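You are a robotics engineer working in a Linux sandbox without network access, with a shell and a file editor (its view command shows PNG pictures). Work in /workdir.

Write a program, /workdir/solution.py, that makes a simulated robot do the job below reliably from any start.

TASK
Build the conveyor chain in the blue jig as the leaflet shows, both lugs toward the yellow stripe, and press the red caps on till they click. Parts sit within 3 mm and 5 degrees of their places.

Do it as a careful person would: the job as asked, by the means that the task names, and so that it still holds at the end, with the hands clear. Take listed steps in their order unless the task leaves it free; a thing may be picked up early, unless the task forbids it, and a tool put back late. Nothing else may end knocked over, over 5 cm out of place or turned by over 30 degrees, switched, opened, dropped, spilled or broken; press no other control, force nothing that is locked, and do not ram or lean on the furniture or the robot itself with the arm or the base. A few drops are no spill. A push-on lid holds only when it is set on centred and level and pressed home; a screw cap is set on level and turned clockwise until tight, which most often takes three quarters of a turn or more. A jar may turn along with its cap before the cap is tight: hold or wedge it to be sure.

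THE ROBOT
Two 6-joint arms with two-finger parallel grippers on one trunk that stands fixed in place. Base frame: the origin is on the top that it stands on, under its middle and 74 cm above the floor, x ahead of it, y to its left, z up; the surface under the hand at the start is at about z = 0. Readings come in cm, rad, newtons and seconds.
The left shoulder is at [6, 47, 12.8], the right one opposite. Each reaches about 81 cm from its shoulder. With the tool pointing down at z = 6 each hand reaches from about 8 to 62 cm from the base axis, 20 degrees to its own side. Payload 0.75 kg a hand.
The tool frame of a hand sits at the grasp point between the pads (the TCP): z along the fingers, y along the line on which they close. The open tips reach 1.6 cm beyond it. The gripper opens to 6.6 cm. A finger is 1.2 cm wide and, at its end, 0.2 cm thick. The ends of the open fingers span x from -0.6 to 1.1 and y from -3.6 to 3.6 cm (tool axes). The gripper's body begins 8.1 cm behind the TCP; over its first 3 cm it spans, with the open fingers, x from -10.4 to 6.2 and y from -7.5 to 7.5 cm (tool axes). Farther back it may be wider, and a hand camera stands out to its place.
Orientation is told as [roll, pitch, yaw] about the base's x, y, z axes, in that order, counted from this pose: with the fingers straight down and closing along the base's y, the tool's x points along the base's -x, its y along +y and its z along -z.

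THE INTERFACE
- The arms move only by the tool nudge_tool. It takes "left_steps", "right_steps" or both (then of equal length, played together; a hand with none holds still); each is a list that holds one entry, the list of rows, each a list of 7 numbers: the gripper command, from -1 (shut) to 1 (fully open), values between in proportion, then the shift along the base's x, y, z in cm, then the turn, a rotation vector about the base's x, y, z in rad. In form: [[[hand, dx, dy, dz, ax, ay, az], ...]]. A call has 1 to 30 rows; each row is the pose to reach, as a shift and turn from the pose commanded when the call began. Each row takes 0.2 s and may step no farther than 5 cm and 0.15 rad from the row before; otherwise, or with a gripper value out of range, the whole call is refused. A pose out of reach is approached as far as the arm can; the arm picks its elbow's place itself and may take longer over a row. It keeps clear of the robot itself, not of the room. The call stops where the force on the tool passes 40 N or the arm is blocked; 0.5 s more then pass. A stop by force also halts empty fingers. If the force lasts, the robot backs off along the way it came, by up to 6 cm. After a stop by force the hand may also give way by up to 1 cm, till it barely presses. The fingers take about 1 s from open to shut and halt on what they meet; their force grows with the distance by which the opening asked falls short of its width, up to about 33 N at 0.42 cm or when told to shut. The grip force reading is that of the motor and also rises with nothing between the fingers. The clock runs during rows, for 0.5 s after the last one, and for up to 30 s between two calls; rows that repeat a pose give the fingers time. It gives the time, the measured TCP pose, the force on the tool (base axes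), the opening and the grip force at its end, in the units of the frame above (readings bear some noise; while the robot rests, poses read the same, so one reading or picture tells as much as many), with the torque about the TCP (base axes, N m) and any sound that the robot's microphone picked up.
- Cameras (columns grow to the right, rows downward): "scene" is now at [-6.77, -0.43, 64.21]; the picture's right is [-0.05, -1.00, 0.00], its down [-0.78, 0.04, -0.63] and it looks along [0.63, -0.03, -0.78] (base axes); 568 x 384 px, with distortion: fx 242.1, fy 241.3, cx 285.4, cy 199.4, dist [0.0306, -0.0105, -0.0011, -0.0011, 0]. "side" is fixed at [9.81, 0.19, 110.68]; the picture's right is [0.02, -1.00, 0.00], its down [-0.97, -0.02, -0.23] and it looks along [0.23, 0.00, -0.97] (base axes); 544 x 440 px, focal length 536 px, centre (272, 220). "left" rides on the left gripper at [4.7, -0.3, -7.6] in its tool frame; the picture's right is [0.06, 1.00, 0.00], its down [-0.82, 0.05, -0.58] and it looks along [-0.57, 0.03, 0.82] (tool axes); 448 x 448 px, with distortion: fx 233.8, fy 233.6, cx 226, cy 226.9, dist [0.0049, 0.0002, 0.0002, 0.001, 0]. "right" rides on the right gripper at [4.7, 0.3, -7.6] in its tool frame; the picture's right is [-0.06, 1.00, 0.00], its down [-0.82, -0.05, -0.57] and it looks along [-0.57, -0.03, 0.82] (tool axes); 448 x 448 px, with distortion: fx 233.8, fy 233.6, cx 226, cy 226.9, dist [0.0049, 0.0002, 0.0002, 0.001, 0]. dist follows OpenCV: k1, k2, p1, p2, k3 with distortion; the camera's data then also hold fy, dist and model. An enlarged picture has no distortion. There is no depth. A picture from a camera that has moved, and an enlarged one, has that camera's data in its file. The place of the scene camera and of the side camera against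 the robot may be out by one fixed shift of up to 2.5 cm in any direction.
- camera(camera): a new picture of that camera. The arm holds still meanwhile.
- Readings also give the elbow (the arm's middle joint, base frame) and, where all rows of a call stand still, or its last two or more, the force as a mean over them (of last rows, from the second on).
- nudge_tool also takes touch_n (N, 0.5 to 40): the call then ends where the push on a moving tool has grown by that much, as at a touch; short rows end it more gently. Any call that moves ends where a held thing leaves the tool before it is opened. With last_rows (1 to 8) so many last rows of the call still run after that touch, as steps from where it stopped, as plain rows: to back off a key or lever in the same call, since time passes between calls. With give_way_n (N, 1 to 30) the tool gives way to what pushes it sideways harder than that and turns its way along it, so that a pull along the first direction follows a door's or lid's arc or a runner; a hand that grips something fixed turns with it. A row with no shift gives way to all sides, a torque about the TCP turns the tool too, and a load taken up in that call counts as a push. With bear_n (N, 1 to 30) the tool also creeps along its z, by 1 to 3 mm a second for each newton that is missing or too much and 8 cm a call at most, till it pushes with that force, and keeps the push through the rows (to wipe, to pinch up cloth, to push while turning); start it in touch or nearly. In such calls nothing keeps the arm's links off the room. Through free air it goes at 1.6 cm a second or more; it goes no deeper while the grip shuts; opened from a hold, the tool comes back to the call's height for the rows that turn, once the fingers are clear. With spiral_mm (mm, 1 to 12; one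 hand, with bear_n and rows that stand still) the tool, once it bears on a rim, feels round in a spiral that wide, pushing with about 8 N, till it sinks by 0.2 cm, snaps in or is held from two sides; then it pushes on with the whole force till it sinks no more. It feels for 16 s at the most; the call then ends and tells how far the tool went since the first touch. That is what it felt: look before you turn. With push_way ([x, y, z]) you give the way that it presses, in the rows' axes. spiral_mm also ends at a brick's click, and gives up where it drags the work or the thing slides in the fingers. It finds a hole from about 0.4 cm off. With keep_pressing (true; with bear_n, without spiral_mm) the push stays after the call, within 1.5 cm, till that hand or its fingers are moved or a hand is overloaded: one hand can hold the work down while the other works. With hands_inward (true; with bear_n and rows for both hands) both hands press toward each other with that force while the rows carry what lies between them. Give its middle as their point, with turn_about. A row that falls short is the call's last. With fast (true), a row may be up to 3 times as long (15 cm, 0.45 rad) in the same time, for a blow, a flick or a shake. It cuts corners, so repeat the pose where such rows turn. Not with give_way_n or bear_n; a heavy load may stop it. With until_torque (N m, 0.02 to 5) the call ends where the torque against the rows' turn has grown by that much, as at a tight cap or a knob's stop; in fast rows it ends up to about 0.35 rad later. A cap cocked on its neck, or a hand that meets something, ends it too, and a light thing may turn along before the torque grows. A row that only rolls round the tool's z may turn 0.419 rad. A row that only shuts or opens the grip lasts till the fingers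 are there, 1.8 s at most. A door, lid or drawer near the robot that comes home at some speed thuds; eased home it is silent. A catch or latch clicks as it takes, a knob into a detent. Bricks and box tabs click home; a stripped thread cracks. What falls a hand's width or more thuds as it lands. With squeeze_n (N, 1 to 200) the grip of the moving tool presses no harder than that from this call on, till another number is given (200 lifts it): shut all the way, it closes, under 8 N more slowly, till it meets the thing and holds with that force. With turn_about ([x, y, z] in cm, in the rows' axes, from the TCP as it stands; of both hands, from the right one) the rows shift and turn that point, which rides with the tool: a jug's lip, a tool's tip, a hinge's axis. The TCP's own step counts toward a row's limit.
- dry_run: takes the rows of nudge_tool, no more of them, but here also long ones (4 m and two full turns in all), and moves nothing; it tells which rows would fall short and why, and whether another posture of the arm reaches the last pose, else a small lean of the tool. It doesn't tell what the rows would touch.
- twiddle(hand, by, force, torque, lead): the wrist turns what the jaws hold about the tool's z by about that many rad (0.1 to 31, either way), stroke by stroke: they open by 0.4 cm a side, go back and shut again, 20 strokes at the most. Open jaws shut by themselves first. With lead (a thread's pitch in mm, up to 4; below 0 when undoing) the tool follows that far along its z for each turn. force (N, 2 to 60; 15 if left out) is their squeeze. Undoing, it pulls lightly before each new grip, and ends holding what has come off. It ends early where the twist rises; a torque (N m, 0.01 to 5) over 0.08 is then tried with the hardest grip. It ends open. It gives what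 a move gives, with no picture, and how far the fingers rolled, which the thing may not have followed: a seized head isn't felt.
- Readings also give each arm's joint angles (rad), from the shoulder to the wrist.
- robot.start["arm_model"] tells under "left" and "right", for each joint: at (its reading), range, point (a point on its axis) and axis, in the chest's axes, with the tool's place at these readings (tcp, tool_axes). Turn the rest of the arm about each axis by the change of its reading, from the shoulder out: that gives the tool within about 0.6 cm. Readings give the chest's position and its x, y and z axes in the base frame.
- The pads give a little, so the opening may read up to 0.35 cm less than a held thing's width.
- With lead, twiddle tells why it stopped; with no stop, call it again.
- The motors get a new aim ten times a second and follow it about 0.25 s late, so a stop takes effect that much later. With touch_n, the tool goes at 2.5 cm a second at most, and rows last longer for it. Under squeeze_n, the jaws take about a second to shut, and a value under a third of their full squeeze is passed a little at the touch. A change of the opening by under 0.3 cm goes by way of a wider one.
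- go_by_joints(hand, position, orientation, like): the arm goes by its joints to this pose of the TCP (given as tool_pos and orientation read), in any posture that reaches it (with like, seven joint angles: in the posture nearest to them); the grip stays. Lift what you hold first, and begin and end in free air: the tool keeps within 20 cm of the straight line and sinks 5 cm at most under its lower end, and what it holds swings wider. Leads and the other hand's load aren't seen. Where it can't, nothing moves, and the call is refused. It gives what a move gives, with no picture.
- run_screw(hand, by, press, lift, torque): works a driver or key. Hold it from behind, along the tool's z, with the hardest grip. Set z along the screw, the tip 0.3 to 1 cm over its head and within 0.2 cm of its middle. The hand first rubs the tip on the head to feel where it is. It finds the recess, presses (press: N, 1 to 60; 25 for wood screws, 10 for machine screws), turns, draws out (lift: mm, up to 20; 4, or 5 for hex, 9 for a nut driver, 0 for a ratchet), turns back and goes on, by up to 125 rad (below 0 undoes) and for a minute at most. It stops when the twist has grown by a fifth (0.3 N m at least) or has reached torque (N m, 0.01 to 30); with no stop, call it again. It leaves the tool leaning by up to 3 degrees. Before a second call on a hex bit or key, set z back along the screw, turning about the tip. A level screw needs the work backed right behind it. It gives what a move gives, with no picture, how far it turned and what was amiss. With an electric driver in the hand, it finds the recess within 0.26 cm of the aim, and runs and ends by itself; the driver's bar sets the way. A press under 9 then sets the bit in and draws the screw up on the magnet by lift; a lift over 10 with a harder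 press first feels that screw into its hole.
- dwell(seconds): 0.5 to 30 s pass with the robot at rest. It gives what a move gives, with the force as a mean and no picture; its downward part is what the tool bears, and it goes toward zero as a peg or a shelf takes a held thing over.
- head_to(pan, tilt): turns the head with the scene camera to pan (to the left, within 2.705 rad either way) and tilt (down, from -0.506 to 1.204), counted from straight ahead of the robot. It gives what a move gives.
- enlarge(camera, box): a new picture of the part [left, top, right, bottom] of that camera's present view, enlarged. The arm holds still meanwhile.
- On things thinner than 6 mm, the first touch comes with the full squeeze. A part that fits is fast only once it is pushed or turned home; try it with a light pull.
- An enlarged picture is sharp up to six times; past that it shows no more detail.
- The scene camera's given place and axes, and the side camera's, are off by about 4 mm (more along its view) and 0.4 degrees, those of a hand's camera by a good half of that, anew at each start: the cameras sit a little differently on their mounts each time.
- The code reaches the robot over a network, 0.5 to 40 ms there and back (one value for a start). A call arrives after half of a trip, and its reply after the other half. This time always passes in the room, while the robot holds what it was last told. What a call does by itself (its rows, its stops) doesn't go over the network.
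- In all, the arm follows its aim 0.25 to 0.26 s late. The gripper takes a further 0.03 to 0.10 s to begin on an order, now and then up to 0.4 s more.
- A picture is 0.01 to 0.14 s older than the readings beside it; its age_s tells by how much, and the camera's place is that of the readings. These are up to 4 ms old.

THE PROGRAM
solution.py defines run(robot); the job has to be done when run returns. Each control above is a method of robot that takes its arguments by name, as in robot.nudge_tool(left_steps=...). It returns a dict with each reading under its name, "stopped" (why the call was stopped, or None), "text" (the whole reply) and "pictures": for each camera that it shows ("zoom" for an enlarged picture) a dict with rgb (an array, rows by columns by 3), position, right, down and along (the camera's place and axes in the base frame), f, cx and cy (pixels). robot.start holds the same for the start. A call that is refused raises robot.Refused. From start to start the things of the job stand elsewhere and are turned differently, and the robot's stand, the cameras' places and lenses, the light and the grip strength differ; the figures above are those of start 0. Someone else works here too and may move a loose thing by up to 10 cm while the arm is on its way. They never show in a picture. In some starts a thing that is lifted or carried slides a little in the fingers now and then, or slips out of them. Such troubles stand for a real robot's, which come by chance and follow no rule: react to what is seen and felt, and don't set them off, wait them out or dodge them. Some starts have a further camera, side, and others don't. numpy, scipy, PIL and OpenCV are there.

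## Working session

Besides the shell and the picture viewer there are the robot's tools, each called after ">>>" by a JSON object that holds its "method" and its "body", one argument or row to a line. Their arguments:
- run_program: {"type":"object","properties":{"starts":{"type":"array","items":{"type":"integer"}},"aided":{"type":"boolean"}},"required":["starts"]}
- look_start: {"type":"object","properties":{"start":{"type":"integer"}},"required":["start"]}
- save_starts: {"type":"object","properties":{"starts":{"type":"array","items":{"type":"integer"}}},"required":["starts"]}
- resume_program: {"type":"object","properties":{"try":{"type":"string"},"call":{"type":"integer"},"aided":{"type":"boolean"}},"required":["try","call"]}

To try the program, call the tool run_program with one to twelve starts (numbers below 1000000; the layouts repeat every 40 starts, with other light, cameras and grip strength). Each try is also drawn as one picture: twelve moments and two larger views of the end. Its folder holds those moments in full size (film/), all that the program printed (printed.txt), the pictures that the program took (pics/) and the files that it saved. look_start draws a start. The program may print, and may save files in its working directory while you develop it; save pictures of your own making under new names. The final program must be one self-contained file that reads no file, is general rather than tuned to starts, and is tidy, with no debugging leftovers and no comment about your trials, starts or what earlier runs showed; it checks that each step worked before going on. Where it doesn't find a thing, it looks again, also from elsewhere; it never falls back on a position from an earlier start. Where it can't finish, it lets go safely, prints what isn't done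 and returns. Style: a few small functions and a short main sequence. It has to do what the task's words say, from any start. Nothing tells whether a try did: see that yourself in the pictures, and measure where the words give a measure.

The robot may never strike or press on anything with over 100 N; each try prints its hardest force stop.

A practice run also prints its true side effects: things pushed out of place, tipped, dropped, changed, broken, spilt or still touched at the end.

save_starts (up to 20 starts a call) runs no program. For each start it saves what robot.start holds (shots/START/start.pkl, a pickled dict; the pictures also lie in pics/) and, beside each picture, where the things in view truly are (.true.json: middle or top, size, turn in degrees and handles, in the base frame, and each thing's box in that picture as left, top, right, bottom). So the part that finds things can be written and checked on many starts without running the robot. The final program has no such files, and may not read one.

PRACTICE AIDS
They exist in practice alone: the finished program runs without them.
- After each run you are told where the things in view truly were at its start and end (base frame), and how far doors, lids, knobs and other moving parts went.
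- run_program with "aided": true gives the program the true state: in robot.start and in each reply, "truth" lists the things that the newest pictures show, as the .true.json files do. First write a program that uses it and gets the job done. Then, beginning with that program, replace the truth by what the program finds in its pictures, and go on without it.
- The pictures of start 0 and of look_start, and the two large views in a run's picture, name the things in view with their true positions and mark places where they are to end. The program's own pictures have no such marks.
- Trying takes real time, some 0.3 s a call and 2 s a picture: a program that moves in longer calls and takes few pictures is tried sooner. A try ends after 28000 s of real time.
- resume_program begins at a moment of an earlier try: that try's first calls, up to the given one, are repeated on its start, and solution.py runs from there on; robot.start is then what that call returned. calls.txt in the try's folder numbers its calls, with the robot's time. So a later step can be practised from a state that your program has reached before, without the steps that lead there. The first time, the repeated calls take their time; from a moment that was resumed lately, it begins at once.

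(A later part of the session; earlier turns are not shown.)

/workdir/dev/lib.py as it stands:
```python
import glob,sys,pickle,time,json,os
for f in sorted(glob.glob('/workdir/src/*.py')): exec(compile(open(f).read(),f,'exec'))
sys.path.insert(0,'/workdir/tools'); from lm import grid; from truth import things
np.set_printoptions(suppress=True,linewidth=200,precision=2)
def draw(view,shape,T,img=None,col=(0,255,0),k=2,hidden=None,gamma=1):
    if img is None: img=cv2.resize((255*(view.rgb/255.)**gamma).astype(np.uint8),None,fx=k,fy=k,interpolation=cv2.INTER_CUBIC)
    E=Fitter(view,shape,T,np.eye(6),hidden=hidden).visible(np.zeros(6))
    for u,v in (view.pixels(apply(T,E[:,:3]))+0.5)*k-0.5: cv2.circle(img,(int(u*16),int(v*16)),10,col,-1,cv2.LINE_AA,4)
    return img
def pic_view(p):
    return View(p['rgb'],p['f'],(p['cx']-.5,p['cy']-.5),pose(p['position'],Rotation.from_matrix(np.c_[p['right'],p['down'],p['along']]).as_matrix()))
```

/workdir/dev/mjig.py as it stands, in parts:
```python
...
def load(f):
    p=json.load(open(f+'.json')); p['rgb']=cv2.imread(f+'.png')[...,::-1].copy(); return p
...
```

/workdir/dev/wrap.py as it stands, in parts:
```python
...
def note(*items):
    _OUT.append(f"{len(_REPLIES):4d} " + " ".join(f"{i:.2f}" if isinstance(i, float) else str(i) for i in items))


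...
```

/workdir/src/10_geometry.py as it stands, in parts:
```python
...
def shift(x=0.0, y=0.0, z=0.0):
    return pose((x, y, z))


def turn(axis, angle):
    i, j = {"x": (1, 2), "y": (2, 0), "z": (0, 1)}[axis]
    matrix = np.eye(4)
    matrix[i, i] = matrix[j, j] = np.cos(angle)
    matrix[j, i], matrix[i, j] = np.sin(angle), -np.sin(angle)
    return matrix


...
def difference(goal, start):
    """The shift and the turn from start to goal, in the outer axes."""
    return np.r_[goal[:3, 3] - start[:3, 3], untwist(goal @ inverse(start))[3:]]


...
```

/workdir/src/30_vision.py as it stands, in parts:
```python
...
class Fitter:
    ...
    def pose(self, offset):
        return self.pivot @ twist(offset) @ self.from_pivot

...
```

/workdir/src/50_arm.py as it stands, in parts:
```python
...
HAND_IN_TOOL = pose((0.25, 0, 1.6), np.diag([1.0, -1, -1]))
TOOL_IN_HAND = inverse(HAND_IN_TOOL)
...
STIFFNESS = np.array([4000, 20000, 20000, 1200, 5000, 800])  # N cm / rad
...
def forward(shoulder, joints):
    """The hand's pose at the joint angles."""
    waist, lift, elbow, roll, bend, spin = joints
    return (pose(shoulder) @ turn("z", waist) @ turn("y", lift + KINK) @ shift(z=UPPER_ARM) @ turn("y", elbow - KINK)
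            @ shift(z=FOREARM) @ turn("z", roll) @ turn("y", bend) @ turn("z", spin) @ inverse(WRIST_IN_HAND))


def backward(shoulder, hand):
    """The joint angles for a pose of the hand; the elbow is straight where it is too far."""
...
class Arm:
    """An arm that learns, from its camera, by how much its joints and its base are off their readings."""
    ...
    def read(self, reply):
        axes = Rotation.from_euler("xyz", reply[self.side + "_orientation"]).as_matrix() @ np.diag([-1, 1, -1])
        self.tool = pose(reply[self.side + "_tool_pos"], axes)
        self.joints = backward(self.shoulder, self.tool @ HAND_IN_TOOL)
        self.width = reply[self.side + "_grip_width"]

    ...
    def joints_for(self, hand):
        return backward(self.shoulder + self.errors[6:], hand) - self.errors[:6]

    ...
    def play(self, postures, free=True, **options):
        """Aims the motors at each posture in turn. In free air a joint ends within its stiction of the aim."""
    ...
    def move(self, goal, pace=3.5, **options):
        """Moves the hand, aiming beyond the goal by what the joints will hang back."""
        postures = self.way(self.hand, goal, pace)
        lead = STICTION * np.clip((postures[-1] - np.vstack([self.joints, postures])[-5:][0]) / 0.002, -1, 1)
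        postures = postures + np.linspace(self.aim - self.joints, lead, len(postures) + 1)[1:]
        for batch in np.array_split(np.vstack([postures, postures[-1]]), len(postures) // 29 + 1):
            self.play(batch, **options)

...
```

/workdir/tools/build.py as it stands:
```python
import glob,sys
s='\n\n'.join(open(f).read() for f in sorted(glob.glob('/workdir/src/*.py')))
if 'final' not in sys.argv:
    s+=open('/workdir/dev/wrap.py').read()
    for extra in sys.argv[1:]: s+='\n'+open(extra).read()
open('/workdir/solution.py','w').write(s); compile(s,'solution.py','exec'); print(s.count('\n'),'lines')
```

View /workdir/view/a.png

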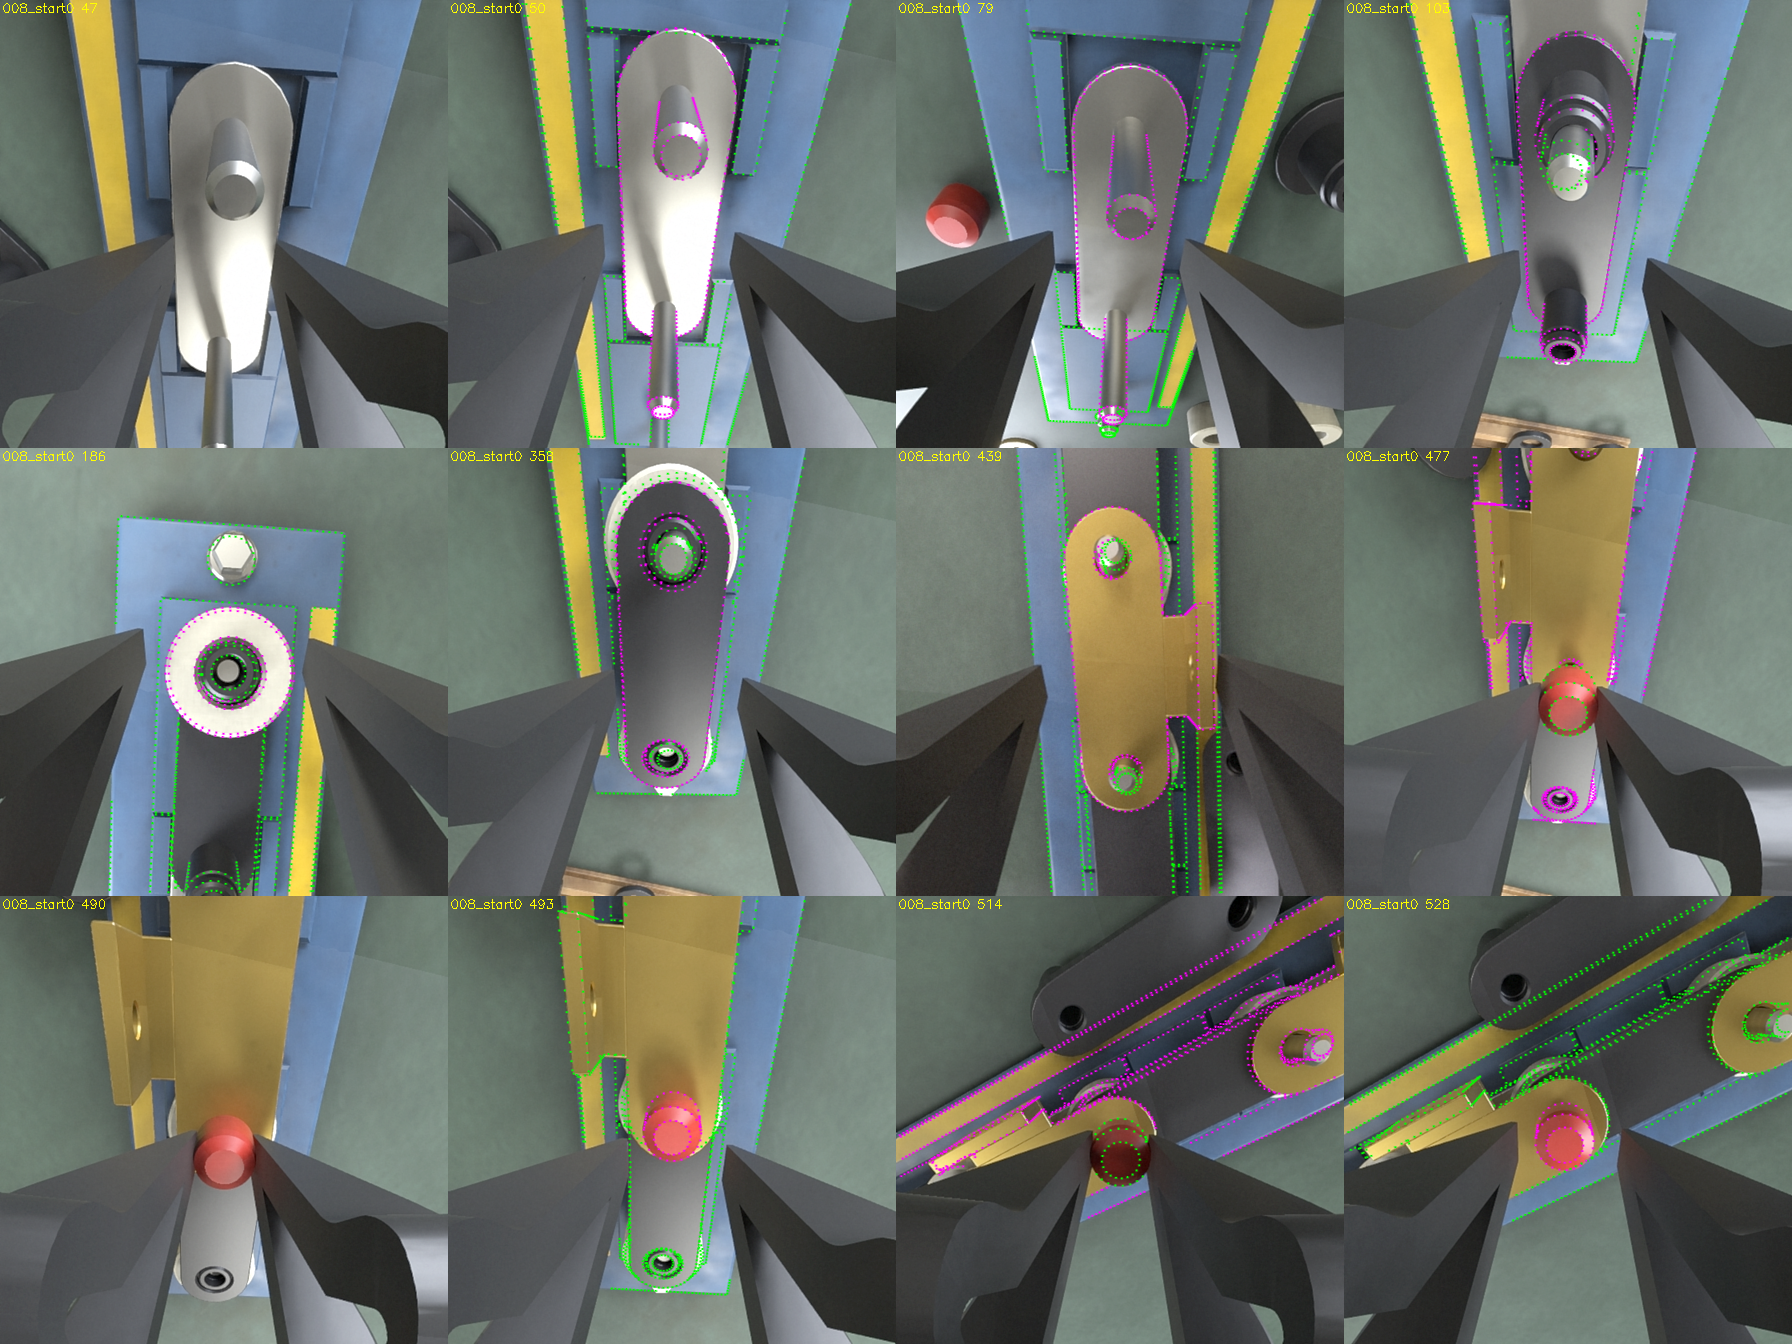

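```bash
cd /workdir && cat > dev/j1.py <<'EOF'
exec(open('/workdir/dev/lib.py').read())
def series(run,side):
    st,R,S=pickle.load(open(f'runs/{run}/log.pkl','rb'))
    class Rb: start=st
    a=Arm(Rb,side); C=a.tool.copy(); out=[]
    for n,(name,o,r) in enumerate(R):
        if name=='nudge_tool' and side+'_steps' in o:
            rows=np.array(o[side+'_steps'][0]); row=rows[-1]
            C=pose(C[:3,3]+row[1:4],Rotation.from_rotvec(row[4:]).as_matrix()@C[:3,:3])
            a.read(r); cq=backward(a.shoulder,C@HAND_IN_TOOL)
            J=np.array([difference(forward(a.shoulder,a.joints+e)@TOOL_IN_HAND,a.tool) for e in 1e-4*np.eye(6)]).T/1e-4
            w=np.r_[r[side+'_contact_force'],100*np.array(r[side+'_ft_torque'])]
            out.append(dict(n=n+1,q=a.joints,c=cq,d=difference(C,a.tool),tau=-J.T@w,rows=len(rows)))
    return out
if __name__=='__main__':
  for side in ('left','right'):
    o=series('008_start0',side)
    D=np.array([x['d'] for x in o])*[1,1,1,57,57,57]
    for k in range(0,len(o),25): print(side,k,D[k:k+25].mean(0))
  o=series('008_start0','left')
  np.set_printoptions(precision=0)
  for p,x in zip(o[8:62],o[9:]):
    print(x['n'],x['rows'],'dc',*['%5d'%v for v in 1000*(x['c']-p['c'])],' dq',*['%5d'%v for v in 1000*(x['q']-p['q'])],' lag',*['%4d'%v for v in 1000*(x['c']-x['q'])],' tau/k',*['%4d'%v for v in 1000*x['tau']/STIFFNESS])
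EOF
python dev/j1.py
```

```text
left 0 [ 0.13 -0.19 -0.06 -0.65 -0.28 -0.12]
left 25 [ 0.24 -0.24  0.5  -0.31 -1.47  0.41]
left 50 [ 0.25 -0.08  0.42 -0.66 -0.86  0.22]
left 75 [ 0.2  -0.16  0.49 -1.71 -0.46 -0.22]
left 100 [ 0.22 -0.14 -0.11 -0.53 -1.22 -0.1 ]
left 125 [ 0.28 -0.18  0.25 -1.55  0.02 -0.07]
left 150 [ 0.13 -0.2   0.76 -1.5  -0.85 -0.35]
left 175 [ 0.12 -0.01 -0.2  -0.82 -0.12  0.12]
left 200 [ 0.08 -0.08  0.02 -1.9  -0.58 -0.12]
left 225 [ 0.1   0.08 -0.01 -1.44 -0.69  0.03]
right 0 [ 0.18  0.17  0.28  1.55 -0.7   0.27]
right 25 [-0.    0.1   0.03  1.07 -0.87  0.46]
right 50 [ 0.22  0.27  0.55  2.2  -0.88  0.33]
right 75 [ 0.24  0.28  0.7   2.17 -0.68  0.42]
right 100 [ 0.14  0.15 -0.06  0.58 -1.16  0.13]
right 125 [ 0.17  0.13 -0.12  0.6  -1.11  0.11]
right 150 [ 0.3   0.08  0.56  1.75 -0.1   0.08]
right 175 [-0.08  0.06 -0.33  0.96 -0.52  0.25]
right 200 [-0.02 -0.09 -0.49 -0.11 -0.63  0.01]
34 3 dc     0    25    13     0   -38     0  dq    -2    17    10     2   -27    -2  lag   -8   46    2   21  -32  -22  tau/k    5   17   13   25  -12   -7
35 2 dc     0     0     0     0     0     0  dq    -4     0     0    -5    -6    -1  lag   -3   47    2   27  -26  -21  tau/k   14   16   16   49   -4    7
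36 8 dc   -10  -277  -201   -15   450     6  dq     1  -246  -185     1   435    -3  lag  -15   15  -12   10  -10  -11  tau/k   -7   -4   -7  -23   -2    3
37 20 dc   119   850 -1027   -24   209 -2070  dq    90   870 -1039     8   219 -2090  lag   13   -3    0  -22  -20    8  tau/k   -2   -4  -13   -4  -34   -7
38 3 dc     8   -19    88   -14  -113     8  dq     6     1    70   -10  -108    -4  lag   16  -24   17  -27  -25   21  tau/k   -3   -1   10   -2   32    3
40 5 dc     5    75    88     4  -136    18  dq     7    45   102     4  -144    13  lag   14    5    3  -27  -17   25  tau/k   -2    3    4    4    5    4
41 2 dc    -7     6   -14    -4     8    -1  dq     0    10    -5    -4    13     0  lag    6    2   -5  -27  -22   24  tau/k   -7   -3  -12  -16  -29   -4
42 2 dc    -1   -23    -9     4    -6     0  dq     0     0   -13     3    -4     0  lag    5  -21   -1  -27  -24   24  tau/k    7   -8   -1    4    6    2
44 2 dc     2     3     6    -6     5     3  dq     0     0     0    -7     0     2  lag    7  -18    5  -26  -19   26  tau/k    2   -3    2    9   14    3
45 4 dc     0    32    14     6   -29    -1  dq     0     4     9     1   -24     0  lag    7    9   10  -21  -25   24  tau/k   14   13    2   29  -13    5
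46 4 dc     1     4     3    -2    -7     0  dq     0     0     0     0     0     0  lag   10   13   13  -23  -32   25  tau/k    5   25   13   17   -4    9
48 2 dc     0     0     0     0     0     0  dq     2     4     1     6   -12    -2  lag    7    8   12  -30  -19   27  tau/k    7   18   11   18    2   -4
49 5 dc     2   -43   -32     6    55    -2  dq     0   -10   -18     0    58     2  lag    9  -24   -2  -24  -22   22  tau/k    9   -7   -4   11    1   -2
51 7 dc     0   -78  -139     1   218     0  dq     0   -76  -138     3   212     1  lag   10  -26   -3  -26  -16   21  tau/k   -8   -7   -4  -13    2    2
52 22 dc  -249  -166   264    51  -241  2166  dq  -225  -183   264     4  -258  2203  lag  -12   -9   -2   20    0  -15  tau/k  -10    2   12   -6   29   14
53 3 dc   -21    -3   104    46  -141   -55  dq   -21    -2   100    49  -133   -48  lag  -12  -10    1   18   -7  -21  tau/k   -1    0   10   -6   28   -6
55 6 dc     5   116    91    32  -202   -27  dq     0    92    99    26  -210   -22  lag   -7   13   -6   24    0  -26  tau/k    2    5    6    0    8   -4
57 2 dc     3    23    20    -5   -44    -3  dq     0    17    26    -6   -48     2  lag   -3   19  -12   25    4  -32  tau/k   23    6    6   12    7   -6
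58 2 dc     0     5   -14     6    10    -3  dq     0     9    -2     5     6    -4  lag   -4   15  -24   26    8  -32  tau/k   -3   -1   -9   -2  -20   -6
59 2 dc    -1   -23   -12    -5     3     2  dq     0     0   -16     0    14    -3  lag   -5   -7  -20   20   -1  -25  tau/k    1   -6   -5   -9   -5  -14
60 3 dc     1    34    17     5   -31    -1  dq     0     8     8    -3   -39     2  lag   -3   18  -11   29    6  -29  tau/k   10    5    6    8    8    3
61 2 dc     0     0     0     0     0     0  dq     2     0     0     4     0     0  lag   -6   18  -12   25    6  -30  tau/k    2   10    9    4    7    4
62 8 dc    -1  -171  -160   -29   290    42  dq     0  -141  -150   -20   293    25  lag   -7  -12  -22   15    3  -12  tau/k   -2   -9   -6    0    0    0
63 7 dc   148   494  -784  -226   351   907  dq   144   494  -809  -232   381   896  lag   -3  -12    2   21  -26   -1  tau/k   25  -11  -19   -1  -55    4
64 3 dc    -8   -24   107    31  -103     8  dq     0     3    91    25  -101    20  lag  -11  -39   18   27  -29  -13  tau/k  -14    1   15    8   57   13
66 4 dc    -3    42   116    -5  -155    13  dq     0     7   125    -1  -161    16  lag  -14   -4    8   23  -23  -16  tau/k    0    4    4    4    7    3
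67 2 dc    -3    14   -16     2     9    -5  dq    -3    13     0     3     3     0  lag  -14   -3   -7   22  -16  -22  tau/k    6   -7  -16   -5  -41    0
68 2 dc     4    -2   -17    -3     6    -5  dq     0     2   -22     0    14    -9  lag  -10   -9   -2   19  -24  -18  tau/k    4   -9  -16  -16  -39   -7
70 2 dc     3   -23    21    -5   -18     7  dq     0     0    10    -7   -21     5  lag   -6  -33    8   21  -21  -15  tau/k  -11   -1   12    0   44    2
71 2 dc     0    -7     7     6     6     0  dq     0    -8    13     3     0    -1  lag   -5  -31    2   25  -14  -12  tau/k  -13   -3    7   -1   32    4
72 2 dc     2    21    -8    -5     2     3  dq     0     0    -2    -1     6     1  lag   -4  -11   -3   20  -18  -10  tau/k   16   -1   -7   14  -23   11
73 2 dc     0    -3    -3     2    -6     1  dq     0     0    -6     1     2     4  lag   -3  -13    0   21  -26  -13  tau/k   13   -9  -16    0  -40    4
74 4 dc    -1    14    25    -5   -29     1  dq     0     6    12    -8   -33     7  lag   -4   -5   11   25  -23  -19  tau/k   -2    5    4    3    3    5
75 4 dc     0     3     4     6    -7    -3  dq     0     0     3     0    -5    -1  lag   -4   -1   12   31  -25  -21  tau/k    5    9    2   15   -5   -4
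77 2 dc     0     0     0     0     0     0  dq     0     3    -2     2     1    -1  lag   -4   -5   14   28  -27  -20  tau/k   12    6    4   17    1   -5
78 5 dc     0   -34   -44     9    68   -11  dq     0    -3   -31    11    65   -12  lag   -5  -36    1   26  -24  -19  tau/k    3   -8   -4    0   -1    1
80 7 dc     0   -36  -186    13   223   -25  dq     0   -36  -187    13   218   -29  lag   -4  -36    2   26  -20  -15  tau/k    6  -11   -6   -4   -1   -8
81 13 dc   679  -159   306   102  -144  -427  dq   684  -198   323   100  -156  -418  lag   -9    3  -14   28   -8  -24  tau/k    0   -4  -15   -7  -41   -5
82 3 dc     3    14    67   -26   -79    14  dq     0    12    55   -19   -81     3  lag   -5    4   -2   22   -6  -12  tau/k    7    5    5   10    6    4
84 6 dc     9    59   127    -4  -187    27  dq     9    60   124    -8  -184    35  lag   -5    4    0   26   -9  -21  tau/k    0    9    7    8    8    2
86 2 dc     2    18    22    -7   -38     6  dq     0    17    21    -9   -34     9  lag   -3    5    0   27  -12  -24  tau/k    0    6    7    4    9    3
87 2 dc     2     0   -10     7     4    -5  dq     0     0     2     5     2     0  lag   -2    4  -11   28  -10  -31  tau/k    6    1   -4   -1  -15   -4
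88 2 dc     0    -4    -6    -6    -3    -5  dq     0     0    -2    -1    -5    -9  lag   -2    0  -15   23   -9  -27  tau/k    7   -3  -11   -8  -27  -12
89 3 dc    -1    17    15    -2   -19     6  dq     0     8     7    -8   -26     4  lag   -4    8   -7   29   -2  -25  tau/k   12    7    4   14    3    3
90 2 dc     0     0     0     0     0     0  dq     0     0     0    -6     4     3  lag   -3    8   -6   35   -7  -29  tau/k    6    9    0   20   -9   11
91 8 dc    -2  -130  -180     1   275   -14  dq     0   -94  -175     9   274   -22  lag   -6  -27  -11   27   -6  -21  tau/k    7   -7    1    6   16   -6
92 19 dc  -564   -76   137   182   417 -2652  dq  -577  -100   128   231   427 -2671  lag    6   -3   -2  -21  -16   -2  tau/k   -5   -5  -14   10  -30   -2
93 4 dc     8   -25   145   -25  -195   -17  dq    -1    -2   128   -25  -184   -25  lag   15  -26   14  -21  -27    5  tau/k   10   -2   10   -3   37  -10
95 2 dc    12    -4    30   -16   -30    18  dq    12    -7    33   -13   -36     4  lag   15  -23   11  -24  -21   18  tau/k    2   -2    9   -5   33    9
97 2 dc     4     7     4    -5     3    17  dq     3     0     3    -6     1    15  lag   16  -16   12  -24  -19   21  tau/k    1    0   10    0   29   10
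98 4 dc    -1    24    16     7   -31    -6  dq     2     6    19     0   -29     1  lag   13    1    9  -16  -21   12  tau/k    7    1    2   14    2    6
99 12 dc    -3    54    56     3  -109   -13  dq     0    49    48     4   -98    -7  lag    9    6   16  -16  -33    6  tau/k   11   21   13   -5   -3   -5
101 2 dc     0     0     0     0     0     0  dq    -5    -2     5     3     0   -10  lag   15    9   11  -19  -33   17  tau/k   17   26   15    9   -5    9
102 5 dc    -5   -53   -29    -2    70     0  dq     0   -24   -14     0    58     2  lag    9  -19   -2  -22  -21   15  tau/k    3   -5    0    9    9   -3
```

```bash
cd /workdir && cat > dev/j2.py <<'EOF'
__name__='x'
exec(open('/workdir/dev/j1.py').read())
for run,side in (('008_start0','left'),('008_start0','right'),('008_start17','left')):
    st,R,S=pickle.load(open(f'runs/{run}/log.pkl','rb')); o=series(run,side); sh=np.array([6,47 if side=='left' else -47,12.8])
    A=[];b=[]
    for p,x in zip(o,o[1:]):
        if R[x['n']-1][2][side+'_contact_force'][2]>4.5: continue
        T=forward(sh,x['q'])@TOOL_IN_HAND
        J=np.array([difference(forward(sh,x['q']+e)@TOOL_IN_HAND,T) for e in 1e-4*np.eye(6)]).T/1e-4; J[3:]=T[:3,:3].T@J[3:]
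        Ji=np.linalg.inv(J); dq=x['q']-p['q']
        for j in range(6):
            if abs(dq[j])>.006: A.append(np.r_[Ji[j],np.eye(6)[j]*np.sign(dq[j]),np.eye(6)[j]*np.clip(dq[j]/x['rows'],-.05,.05),j]); b.append(x['c'][j]-x['q'][j])
    A=np.array(A);b=np.array(b); s=np.linalg.lstsq(A[:,:-1],b)[0]; r=b-A[:,:-1]@s
    print(run,side,st[side+'_tool_pos'],st[side+'_orientation'],'pos',s[:3],'rot',s[3:6]*1000,'\n band',s[6:12]*1000,'visc',s[12:],'res',np.array([r[A[:,-1]==j].std() for j in range(6)])*1000)
for s in range(0,20,3):
    st=pickle.load(open(f'shots/{s}/start.pkl','rb')); print([st[k+e] for k in('left','right') for e in ('_tool_pos','_orientation')])
EOF
python dev/j2.py
```

```text
008_start0 left [31.46, 16.08, 22.26] [0.016, 0.016, -0.004] pos [-0.09  0.08 -0.48] rot [-18.17  14.51   0.86] 
 band [ 5.34 11.56  3.04  0.75 -1.84  3.68] visc [-0.07 -0.09  0.12  0.21  0.17  0.02] res [2.5  7.74 5.03 3.06 4.65 3.83]
008_start0 right [32.41, -13.66, 22.25] [-0.017, 0.014, 0.007] pos [-0.04 -0.1  -0.55] rot [16.67 14.7  -1.1 ] 
 band [ 5.3  14.04  3.34  0.95  1.21  2.67] visc [-0.09 -0.21  0.18  0.21  0.11  0.06] res [1.87 7.57 6.23 3.47 4.92 3.95]
008_start17 left [26.88, 23.13, 31.11] [0.014, 0.012, 0.0] pos [-0.02 -0.04 -0.33] rot [-14.21  10.11   0.78] 
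 band [ 2.92 12.08  8.35  0.65  0.14  0.14] visc [ 0.06 -0.23 -0.02  0.25  0.14  0.13] res [2.37 6.82 3.7  2.27 4.11 2.8 ]
[[31.46, 16.08, 22.26], [0.016, 0.016, -0.004], [32.41, -13.66, 22.25], [-0.017, 0.014, 0.007]]
[[34.48, 7.49, 22.15], [0.019, 0.012, -0.007], [29.67, -19.28, 29.61], [-0.012, 0.012, 0.007]]
[[32.34, 14.2, 25.37], [0.014, 0.014, -0.003], [31.42, -16.2, 26.88], [-0.014, 0.012, 0.007]]
[[32.65, 13.38, 22.26], [0.018, 0.013, -0.002], [31.93, -15.01, 27.65], [-0.016, 0.01, 0.005]]
[[29.0, 20.38, 28.45], [0.014, 0.012, -0.002], [33.99, -8.99, 22.18], [-0.017, 0.012, 0.009]]
[[33.96, 9.53, 22.16], [0.019, 0.014, -0.005], [31.12, -16.79, 26.04], [-0.012, 0.012, 0.005]]
[[39.48, 46.87, 20.2], [0.002, 0.019, 0.0], [31.32, -27.82, 33.7], [-0.012, 0.015, 0.003]]
```

```bash
cd /workdir && cat > dev/x1.py <<'EOF'
def _run(robot):
    arm = Arm(robot, "left")
    arm.aim = arm.joints - [0, .014, .008, 0, 0, 0]
    Arm(robot, "right").move(shift(22, -38, 23) @ turn("z", np.pi))
    def step(d, n, hold, tag, **o):
        q = arm.joints; d = np.array(d) / 1000
        r = arm.play([arm.aim + d * min(k, n) / n for k in range(1, n + 1 + hold)], free=False, **o)
        note('X', tag, n, hold, 'dc', *['%4d' % v for v in 1000 * d], 'dq', *['%5.1f' % v for v in 1000 * (arm.joints - q)], 'lag', *['%5.1f' % v for v in 1000 * (arm.aim - arm.joints)], r['left_contact_force'])
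    top = arm.joints_for(shift(33, 8, 14) @ turn("z", 1.6))
    arm.play(np.linspace(arm.aim, top, 25), free=False)
    for rep in range(3):
        for tag, d, n, hold in (('ik', [0, 10, 9, 0, -19, 0], 1, 0), ('ik', [0, 10, 9, 0, -19, 0], 5, 0), ('sh', [0, 14, 0, 0, -5, 0], 1, 0), ('sh', [0, 14, 0, 0, -5, 0], 5, 0)):
            step(1000 * (top - arm.aim), 3, 0, 'up')
            step([0, 60, 40, 0, -70, 0], 3, 0, 'dn')
            step([0] * 6, 1, 0, '00')
            step(d, n, hold, tag); step(d, n, hold, tag)
            step([0] * 6, 1, 4, '00')
    for j in (4, 3, 0):
        for d in (5, 5, 5, -5, -5, -5, 3, 3, 3, -3, -3, -3):
            step(np.eye(6)[j] * d, 1, 0, 'w%d' % j)
EOF
python tools/build.py dev/x1.py
```

```text
1076 lines
```

>>> {"method": "run_program", "body": {
  "starts": [0]
}}

```text
start 0: the program ran to its end; ended at 116 s after 110 calls; force stops 0; side effects: none; picture: runs/009_start0/film.png
truly, at the start (base frame, cm): pin link middle [27.1, 6.5, 2.3], turned 130.0 degrees; lug plate middle [30.3, -27.1, 1.4], turned -86.0 degrees; pin link middle [18.5, 29.2, 2.3], turned 144.0 degrees; lug plate middle [55.2, -36.1, 1.4], turned -59.0 degrees; bush link middle [58.0, 30.7, 1.4], turned 152.0 degrees; inner plate middle [33.7, 38.7, 1.6], turned -106.0 degrees; bush link middle [45.9, 9.6, 1.4], turned -53.0 degrees; inner plate middle [39.5, 36.9, 1.6], turned -109.0 degrees; bush link middle [45.3, 0.7, 1.4], turned 16.0 degrees; inner plate middle [45.2, 35.1, 1.6], turned -106.0 degrees; chain roller middle [43.4, -17.3, 0.9], turned 3.0 degrees; chain roller middle [23.8, -30.9, 0.9], turned -7.0 degrees; chain roller middle [46.7, -27.5, 0.9], turned 107.0 degrees; chain roller middle [45.0, -7.8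, 0.9], turned 4.0 degrees; chain roller middle [61.4, -24.6, 0.9], turned 150.0 degrees; chain roller middle [49.0, -16.4, 0.9], turned 80.0 degrees
truly, at the end (base frame, cm): pin link middle [27.1, 6.5, 2.3], turned 130.0 degrees; lug plate middle [30.3, -27.1, 1.4], turned -86.0 degrees; pin link middle [18.5, 29.2, 2.3], turned 144.0 degrees; lug plate middle [55.2, -36.1, 1.4], turned -59.0 degrees; bush link middle [58.0, 30.7, 1.4], turned 152.0 degrees; inner plate middle [33.7, 38.7, 1.6], turned -106.0 degrees; bush link middle [45.9, 9.6, 1.4], turned -53.0 degrees; inner plate middle [39.5, 36.9, 1.6], turned -109.0 degrees; bush link middle [45.3, 0.7, 1.4], turned 16.0 degrees; inner plate middle [45.2, 35.1, 1.6], turned -106.0 degrees; chain roller middle [43.4, -17.3, 0.9], turned 3.0 degrees; chain roller middle [23.8, -30.9, 0.9], turned -7.0 degrees; chain roller middle [46.7, -27.5, 0.9], turned 107.0 degrees; chain roller middle [45.0, -7.8, 0.9], turned 4.0 degrees; chain roller middle [61.4, -24.6, 0.9], turned 150.0 degrees; chain roller middle [49.0, -16.4, 0.9], turned 80.0 degrees
```

```bash
cd /workdir && grep " X " runs/009_start0/out.txt | sed 's/.* X //; s/dc.*dq/dq/' | awk 'NR<=48 || NR>72' | sed 's/  */ /g; s/,//g'
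```

```text
up 3 0 dq -0.2 0.0 0.4 -0.3 -8.6 2.0 lag -6.1 -10.2 -14.7 -0.1 2.4 4.6 [-1.2 2.3 0.2]
dn 3 0 dq -0.3 58.5 24.5 -1.8 -65.3 -0.3 lag -5.8 -8.7 0.7 1.6 -2.2 4.9 [1.2 0.0 2.1]
00 1 0 dq 0.1 -0.5 2.5 0.0 -2.0 0.1 lag -5.8 -8.2 -1.7 1.6 -0.2 4.9 [-0.1 -0.3 2.3]
ik 1 0 dq -0.8 10.0 6.4 -0.0 -16.4 -0.8 lag -5.0 -8.2 0.9 1.7 -2.8 5.6 [1.0 -1.2 2.4]
ik 1 0 dq -0.3 7.9 13.1 1.7 -22.0 0.4 lag -4.8 -6.1 -3.2 -0.1 0.2 5.2 [1.3 -1.2 2.7]
00 1 4 dq 0.6 0.8 0.8 -1.7 -0.5 0.9 lag -5.4 -6.9 -4.0 1.6 0.7 4.3 [1.5 -1.2 2.9]
up 3 0 dq -1.0 -53.6 -46.7 0.5 108.4 0.7 lag -4.4 -33.3 -15.3 1.1 0.3 3.6 [-0.1 -0.1 -3.4]
dn 3 0 dq 0.0 32.1 29.1 0.3 -72.0 2.3 lag -4.4 -5.3 -4.4 0.9 2.3 1.3 [0.7 -0.2 3.4]
00 1 0 dq 0.0 0.2 0.7 -0.0 -0.9 0.0 lag -4.4 -5.5 -5.1 0.9 3.2 1.3 [1.1 -0.8 2.8]
ik 5 0 dq -0.4 8.7 10.3 0.1 -19.0 1.6 lag -4.0 -4.2 -6.4 0.8 3.2 -0.3 [0.0 -1.4 2.2]
ik 5 0 dq 0.1 9.3 9.4 0.0 -18.7 0.1 lag -4.1 -3.5 -6.9 0.8 2.9 -0.3 [1.4 -0.8 2.7]
00 1 4 dq -0.7 0.8 0.0 1.1 0.8 -0.9 lag -3.4 -4.3 -6.9 -0.3 2.1 0.6 [2.0 -1.0 3.0]
up 3 0 dq -0.1 -49.2 -50.8 -3.5 110.8 5.1 lag -3.4 -35.1 -14.1 3.3 -0.7 -4.5 [-0.1 -0.3 -3.6]
dn 3 0 dq -0.2 28.8 30.6 1.0 -74.4 0.2 lag -3.2 -3.9 -4.6 2.3 3.6 -4.7 [0.4 -1.6 2.2]
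00 1 0 dq 0.1 0.8 0.1 0.0 -0.8 0.1 lag -3.2 -4.7 -4.7 2.3 4.5 -4.7 [0.4 -1.5 2.4]
sh 1 0 dq 0.6 17.3 -1.5 -1.0 -0.8 0.5 lag -3.8 -8.0 -3.2 3.3 0.3 -5.2 [-1.1 0.7 1.3]
sh 1 0 dq -0.5 16.8 -0.8 1.2 -1.3 -1.1 lag -3.3 -10.8 -2.4 2.1 -3.3 -4.1 [-1.7 1.8 1.2]
00 1 4 dq -0.1 -0.3 1.5 -0.0 -1.2 -0.0 lag -3.3 -10.6 -3.9 2.1 -2.1 -4.1 [-1.7 2.0 1.3]
up 3 0 dq 0.1 -64.9 -27.9 -0.1 79.7 0.3 lag -3.4 -33.7 -16.0 2.2 -1.8 -4.4 [-0.1 -0.3 -3.5]
dn 3 0 dq 0.4 33.8 25.9 -1.8 -71.6 1.1 lag -3.8 -7.5 -1.9 4.0 -0.2 -5.5 [0.4 -1.1 1.8]
00 1 0 dq -0.1 -0.5 3.5 -0.0 -3.0 -0.1 lag -3.7 -7.0 -5.4 4.0 2.8 -5.4 [0.4 -1.2 2.7]
sh 5 0 dq -0.6 15.1 2.9 0.9 -1.9 -1.1 lag -3.1 -8.1 -8.3 3.1 -0.3 -4.3 [-1.7 2.5 0.8]
sh 5 0 dq -0.6 9.2 -1.1 1.1 -10.0 -0.7 lag -2.5 -3.3 -7.2 2.0 4.7 -3.6 [0.5 -0.1 3.4]
00 1 4 dq 0.6 0.7 2.9 -1.1 -1.7 0.7 lag -3.1 -4.0 -10.1 3.1 6.4 -4.3 [1.0 -1.8 2.1]
up 3 0 dq -0.7 -61.7 -28.2 2.1 80.1 -0.9 lag -2.4 -30.4 -22.0 1.1 6.3 -3.4 [0.4 -0.8 -3.0]
dn 3 0 dq 0.2 31.8 29.0 -0.2 -70.2 0.5 lag -2.6 -2.2 -10.9 1.2 6.5 -3.9 [1.2 -0.8 2.2]
00 1 0 dq -0.1 0.6 0.4 0.5 -0.2 -0.2 lag -2.5 -2.8 -11.4 0.7 6.7 -3.7 [0.9 -1.1 2.6]
ik 1 0 dq 0.2 12.5 4.1 -1.7 -15.5 0.5 lag -2.7 -5.2 -6.5 2.4 3.2 -4.2 [1.4 -0.8 2.3]
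ik 1 0 dq -0.0 10.4 8.8 1.1 -21.1 -0.2 lag -2.7 -5.7 -6.3 1.2 5.3 -4.0 [0.7 -0.8 2.8]
00 1 4 dq 0.4 1.3 -0.4 -1.1 1.1 0.6 lag -3.1 -7.0 -5.9 2.4 4.3 -4.6 [0.7 0.0 2.2]
up 3 0 dq -0.7 -56.5 -41.4 0.8 104.6 -1.1 lag -2.4 -30.4 -22.5 1.6 7.7 -3.5 [0.6 0.1 -3.8]
dn 3 0 dq 0.4 33.8 23.8 -0.8 -64.2 0.7 lag -2.8 -4.2 -6.3 2.4 2.0 -4.2 [2.1 -0.9 2.5]
00 1 0 dq -0.1 0.0 2.7 -0.0 -2.7 -0.0 lag -2.7 -4.3 -8.9 2.4 4.6 -4.1 [0.8 -1.4 3.5]
ik 5 0 dq 0.3 11.8 3.5 0.0 -15.3 0.3 lag -3.0 -6.1 -3.4 2.4 0.9 -4.5 [0.0 -1.4 2.1]
ik 5 0 dq -0.4 11.9 13.3 0.5 -20.8 -0.5 lag -2.6 -8.0 -7.7 1.9 2.7 -3.9 [-0.8 2.2 1.5]
00 1 4 dq -0.2 1.4 -1.2 0.3 2.1 -0.3 lag -2.4 -9.4 -6.5 1.6 0.6 -3.7 [-1.3 1.4 1.9]
up 3 0 dq -0.9 -53.8 -50.9 2.7 108.9 -1.4 lag -1.5 -35.6 -13.6 -1.1 -0.2 -2.2 [1.8 -1.7 -2.5]
dn 3 0 dq -0.1 30.2 30.4 -1.8 -72.5 0.4 lag -1.4 -5.8 -3.9 0.7 2.3 -2.6 [1.1 -0.4 3.1]
00 1 0 dq 0.0 0.7 2.3 -0.0 -2.9 0.0 lag -1.4 -6.5 -6.2 0.7 5.3 -2.6 [0.4 -0.9 2.8]
sh 1 0 dq 0.7 15.5 -1.1 -0.4 1.5 0.4 lag -2.1 -8.0 -5.1 1.2 -1.2 -3.0 [-1.8 1.7 2.2]
sh 1 0 dq -0.3 13.1 5.3 0.1 -9.0 -0.6 lag -1.7 -7.1 -10.4 1.0 2.8 -2.4 [-1.9 4.2 0.0]
00 1 4 dq 0.1 3.1 -1.9 -0.3 3.8 0.1 lag -1.9 -10.1 -8.5 1.4 -1.0 -2.5 [-2.1 4.0 -0.2]
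up 3 0 dq 0.3 -64.5 -32.0 -2.0 78.8 0.9 lag -2.2 -33.6 -16.5 3.3 0.2 -3.3 [-0.2 0.4 -3.8]
dn 3 0 dq -0.3 31.4 28.4 2.1 -73.1 -0.1 lag -1.9 -5.0 -4.9 1.3 3.3 -3.2 [1.0 -0.8 2.1]
00 1 0 dq -0.1 0.4 -0.0 -0.0 -0.4 -0.1 lag -1.8 -5.5 -4.8 1.3 3.7 -3.1 [0.8 -1.4 2.6]
sh 5 0 dq 0.1 15.5 4.3 0.1 -3.2 -0.2 lag -1.9 -7.0 -9.1 1.2 1.9 -2.9 [-1.6 1.6 1.9]
sh 5 0 dq -0.0 16.5 3.1 -0.2 -1.6 0.5 lag -1.9 -9.4 -12.3 1.3 -1.6 -3.4 [-3.3 6.8 -0.8]
00 1 4 dq 0.2 2.2 -0.8 -0.6 1.4 0.2 lag -2.1 -11.6 -11.5 1.9 -2.9 -3.6 [-4.1 6.5 -0.1]
w4 1 0 dq 0.5 8.2 -0.3 -2.5 13.9 0.3 lag -0.6 -9.0 -15.9 1.9 3.9 -3.1 [-3.9 7.0 -0.6]
w4 1 0 dq 0.1 -0.3 0.5 0.0 -0.2 0.1 lag -0.7 -8.7 -16.4 1.9 9.1 -3.2 [-3.5 5.5 -1.0]
w4 1 0 dq -0.7 0.1 -0.7 0.7 10.8 -1.2 lag -0.0 -8.8 -15.7 1.3 3.2 -2.0 [-2.5 3.9 -0.1]
w4 1 0 dq 0.7 3.0 -1.4 -1.1 -3.3 -0.1 lag -0.7 -11.8 -14.3 2.4 1.5 -1.9 [-1.8 1.6 -1.0]
w4 1 0 dq -0.5 -0.2 -0.2 0.1 -3.2 0.6 lag -0.2 -11.6 -14.2 2.3 -0.3 -2.5 [-3.0 4.2 0.0]
w4 1 0 dq 0.5 0.5 -0.1 -0.7 -7.0 0.9 lag -0.7 -12.1 -14.0 3.0 1.8 -3.4 [-0.4 1.5 1.4]
w4 1 0 dq 0.0 0.0 0.0 0.0 0.0 0.0 lag -0.7 -12.1 -14.0 3.0 4.8 -3.4 [0.0 1.1 -0.1]
w4 1 0 dq -0.1 0.4 -0.3 -0.0 -0.1 -0.1 lag -0.6 -12.4 -13.7 3.1 7.8 -3.3 [1.7 -3.1 0.9]
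w4 1 0 dq -0.2 -0.5 0.6 0.6 10.1 -1.7 lag -0.4 -12.0 -14.4 2.4 0.8 -1.7 [-2.6 4.8 -1.5]
w4 1 0 dq 0.1 0.7 -1.2 -0.1 -5.3 1.4 lag -0.5 -12.7 -13.2 2.6 3.1 -3.0 [-1.2 1.4 1.3]
w4 1 0 dq 0.3 -1.3 2.5 -0.3 -3.4 -0.6 lag -0.8 -11.4 -15.7 2.9 3.5 -2.4 [-0.5 0.8 0.4]
w4 1 0 dq 0.0 0.0 0.0 0.0 0.0 0.0 lag -0.8 -11.4 -15.7 2.9 0.5 -2.4 [-2.7 3.6 0.0]
w3 1 0 dq -0.3 1.2 -2.3 8.5 -4.4 -0.6 lag -0.5 -12.6 -13.4 -0.7 4.8 -1.9 [0.8 -0.1 0.0]
w3 1 0 dq 0.4 0.1 -0.2 0.0 0.1 0.4 lag -1.0 -12.7 -13.2 4.3 4.7 -2.3 [0.2 -0.8 1.3]
w3 1 0 dq 0.0 0.1 0.2 0.0 -0.3 -0.0 lag -1.0 -12.8 -13.4 9.3 5.0 -2.3 [0.0 0.5 0.2]
w3 1 0 dq 0.0 0.0 0.0 0.0 0.0 0.0 lag -1.0 -12.8 -13.4 4.3 5.0 -2.3 [0.6 0.1 -0.2]
w3 1 0 dq 0.0 0.0 0.0 0.0 0.0 0.0 lag -1.0 -12.8 -13.4 -0.7 5.0 -2.3 [-0.2 1.0 0.1]
w3 1 0 dq -0.8 0.4 -0.1 -1.8 4.4 -0.6 lag -0.2 -13.1 -13.3 -3.9 0.6 -1.7 [-3.7 5.1 -1.7]
w3 1 0 dq -0.1 0.3 -0.5 -0.0 0.2 -0.1 lag -0.1 -13.4 -12.8 -0.9 0.4 -1.6 [-3.9 5.1 -1.7]
w3 1 0 dq -0.1 -1.0 1.6 0.2 -2.0 -1.1 lag 0.0 -12.4 -14.4 1.9 2.4 -0.5 [-3.6 4.2 -0.5]
w3 1 0 dq 0.3 1.7 -3.0 0.3 3.6 0.2 lag -0.3 -14.1 -11.4 4.6 -1.2 -0.7 [-3.6 5.2 -1.3]
w3 1 0 dq 0.1 0.5 -0.9 0.0 0.3 0.1 lag -0.4 -14.6 -10.6 1.6 -1.5 -0.8 [-1.6 2.1 -1.0]
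w3 1 0 dq -0.1 0.3 -0.5 -0.0 0.2 -0.1 lag -0.3 -14.9 -10.1 -1.4 -1.7 -0.7 [-1.8 4.0 -0.6]
w3 1 0 dq 0.1 -2.6 4.1 -6.9 -6.6 2.5 lag -0.4 -12.3 -14.2 2.5 4.9 -3.1 [-1.4 0.7 0.7]
w0 1 0 dq 0.2 1.1 -1.8 3.0 -0.0 -2.3 lag 4.5 -13.4 -12.3 -0.5 4.9 -0.8 [1.0 -2.9 1.3]
w0 1 0 dq 1.9 0.9 -1.5 -1.7 1.7 0.2 lag 7.6 -14.3 -10.8 1.2 3.3 -1.0 [-2.1 2.8 -0.9]
w0 1 0 dq 5.5 -0.4 0.4 2.7 0.6 -1.9 lag 7.0 -13.9 -11.2 -1.5 2.6 1.0 [-1.2 -0.9 0.2]
w0 1 0 dq 0.2 0.2 -0.4 0.0 0.1 0.2 lag 1.8 -14.1 -10.9 -1.5 2.5 0.8 [0.4 -1.6 0.9]
w0 1 0 dq 0.6 -0.7 1.6 -3.7 2.6 1.1 lag -3.7 -13.4 -12.5 2.2 -0.1 -0.3 [-3.1 5.7 -1.1]
w0 1 0 dq -3.0 -0.4 0.7 0.6 -6.7 -0.8 lag -5.8 -13.0 -13.2 1.6 6.6 0.6 [1.6 -1.1 1.7]
w0 1 0 dq -0.1 0.3 -0.5 -0.0 0.2 -0.1 lag -2.7 -13.3 -12.7 1.6 6.4 0.7 [1.6 -2.4 1.2]
w0 1 0 dq 0.2 -0.5 1.1 1.0 -1.2 2.0 lag 0.2 -12.9 -13.8 0.6 7.6 -1.3 [-0.3 -1.8 0.7]
w0 1 0 dq 0.1 1.0 -1.7 0.0 0.7 0.1 lag 3.1 -13.9 -12.1 0.6 6.9 -1.4 [3.5 -4.4 0.9]
w0 1 0 dq -0.1 -0.4 1.1 -0.0 -0.6 -0.0 lag 0.1 -13.4 -13.2 0.6 7.5 -1.4 [2.3 -3.5 1.6]
w0 1 0 dq 0.1 -0.0 0.0 -0.1 -0.0 -1.9 lag -2.9 -13.4 -13.2 0.7 7.5 0.6 [1.2 -1.4 1.0]
w0 1 0 dq -0.3 -0.4 0.9 -1.5 2.9 -0.1 lag -5.6 -13.0 -14.0 2.2 4.6 0.7 [-1.8 2.7 0.2]
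```

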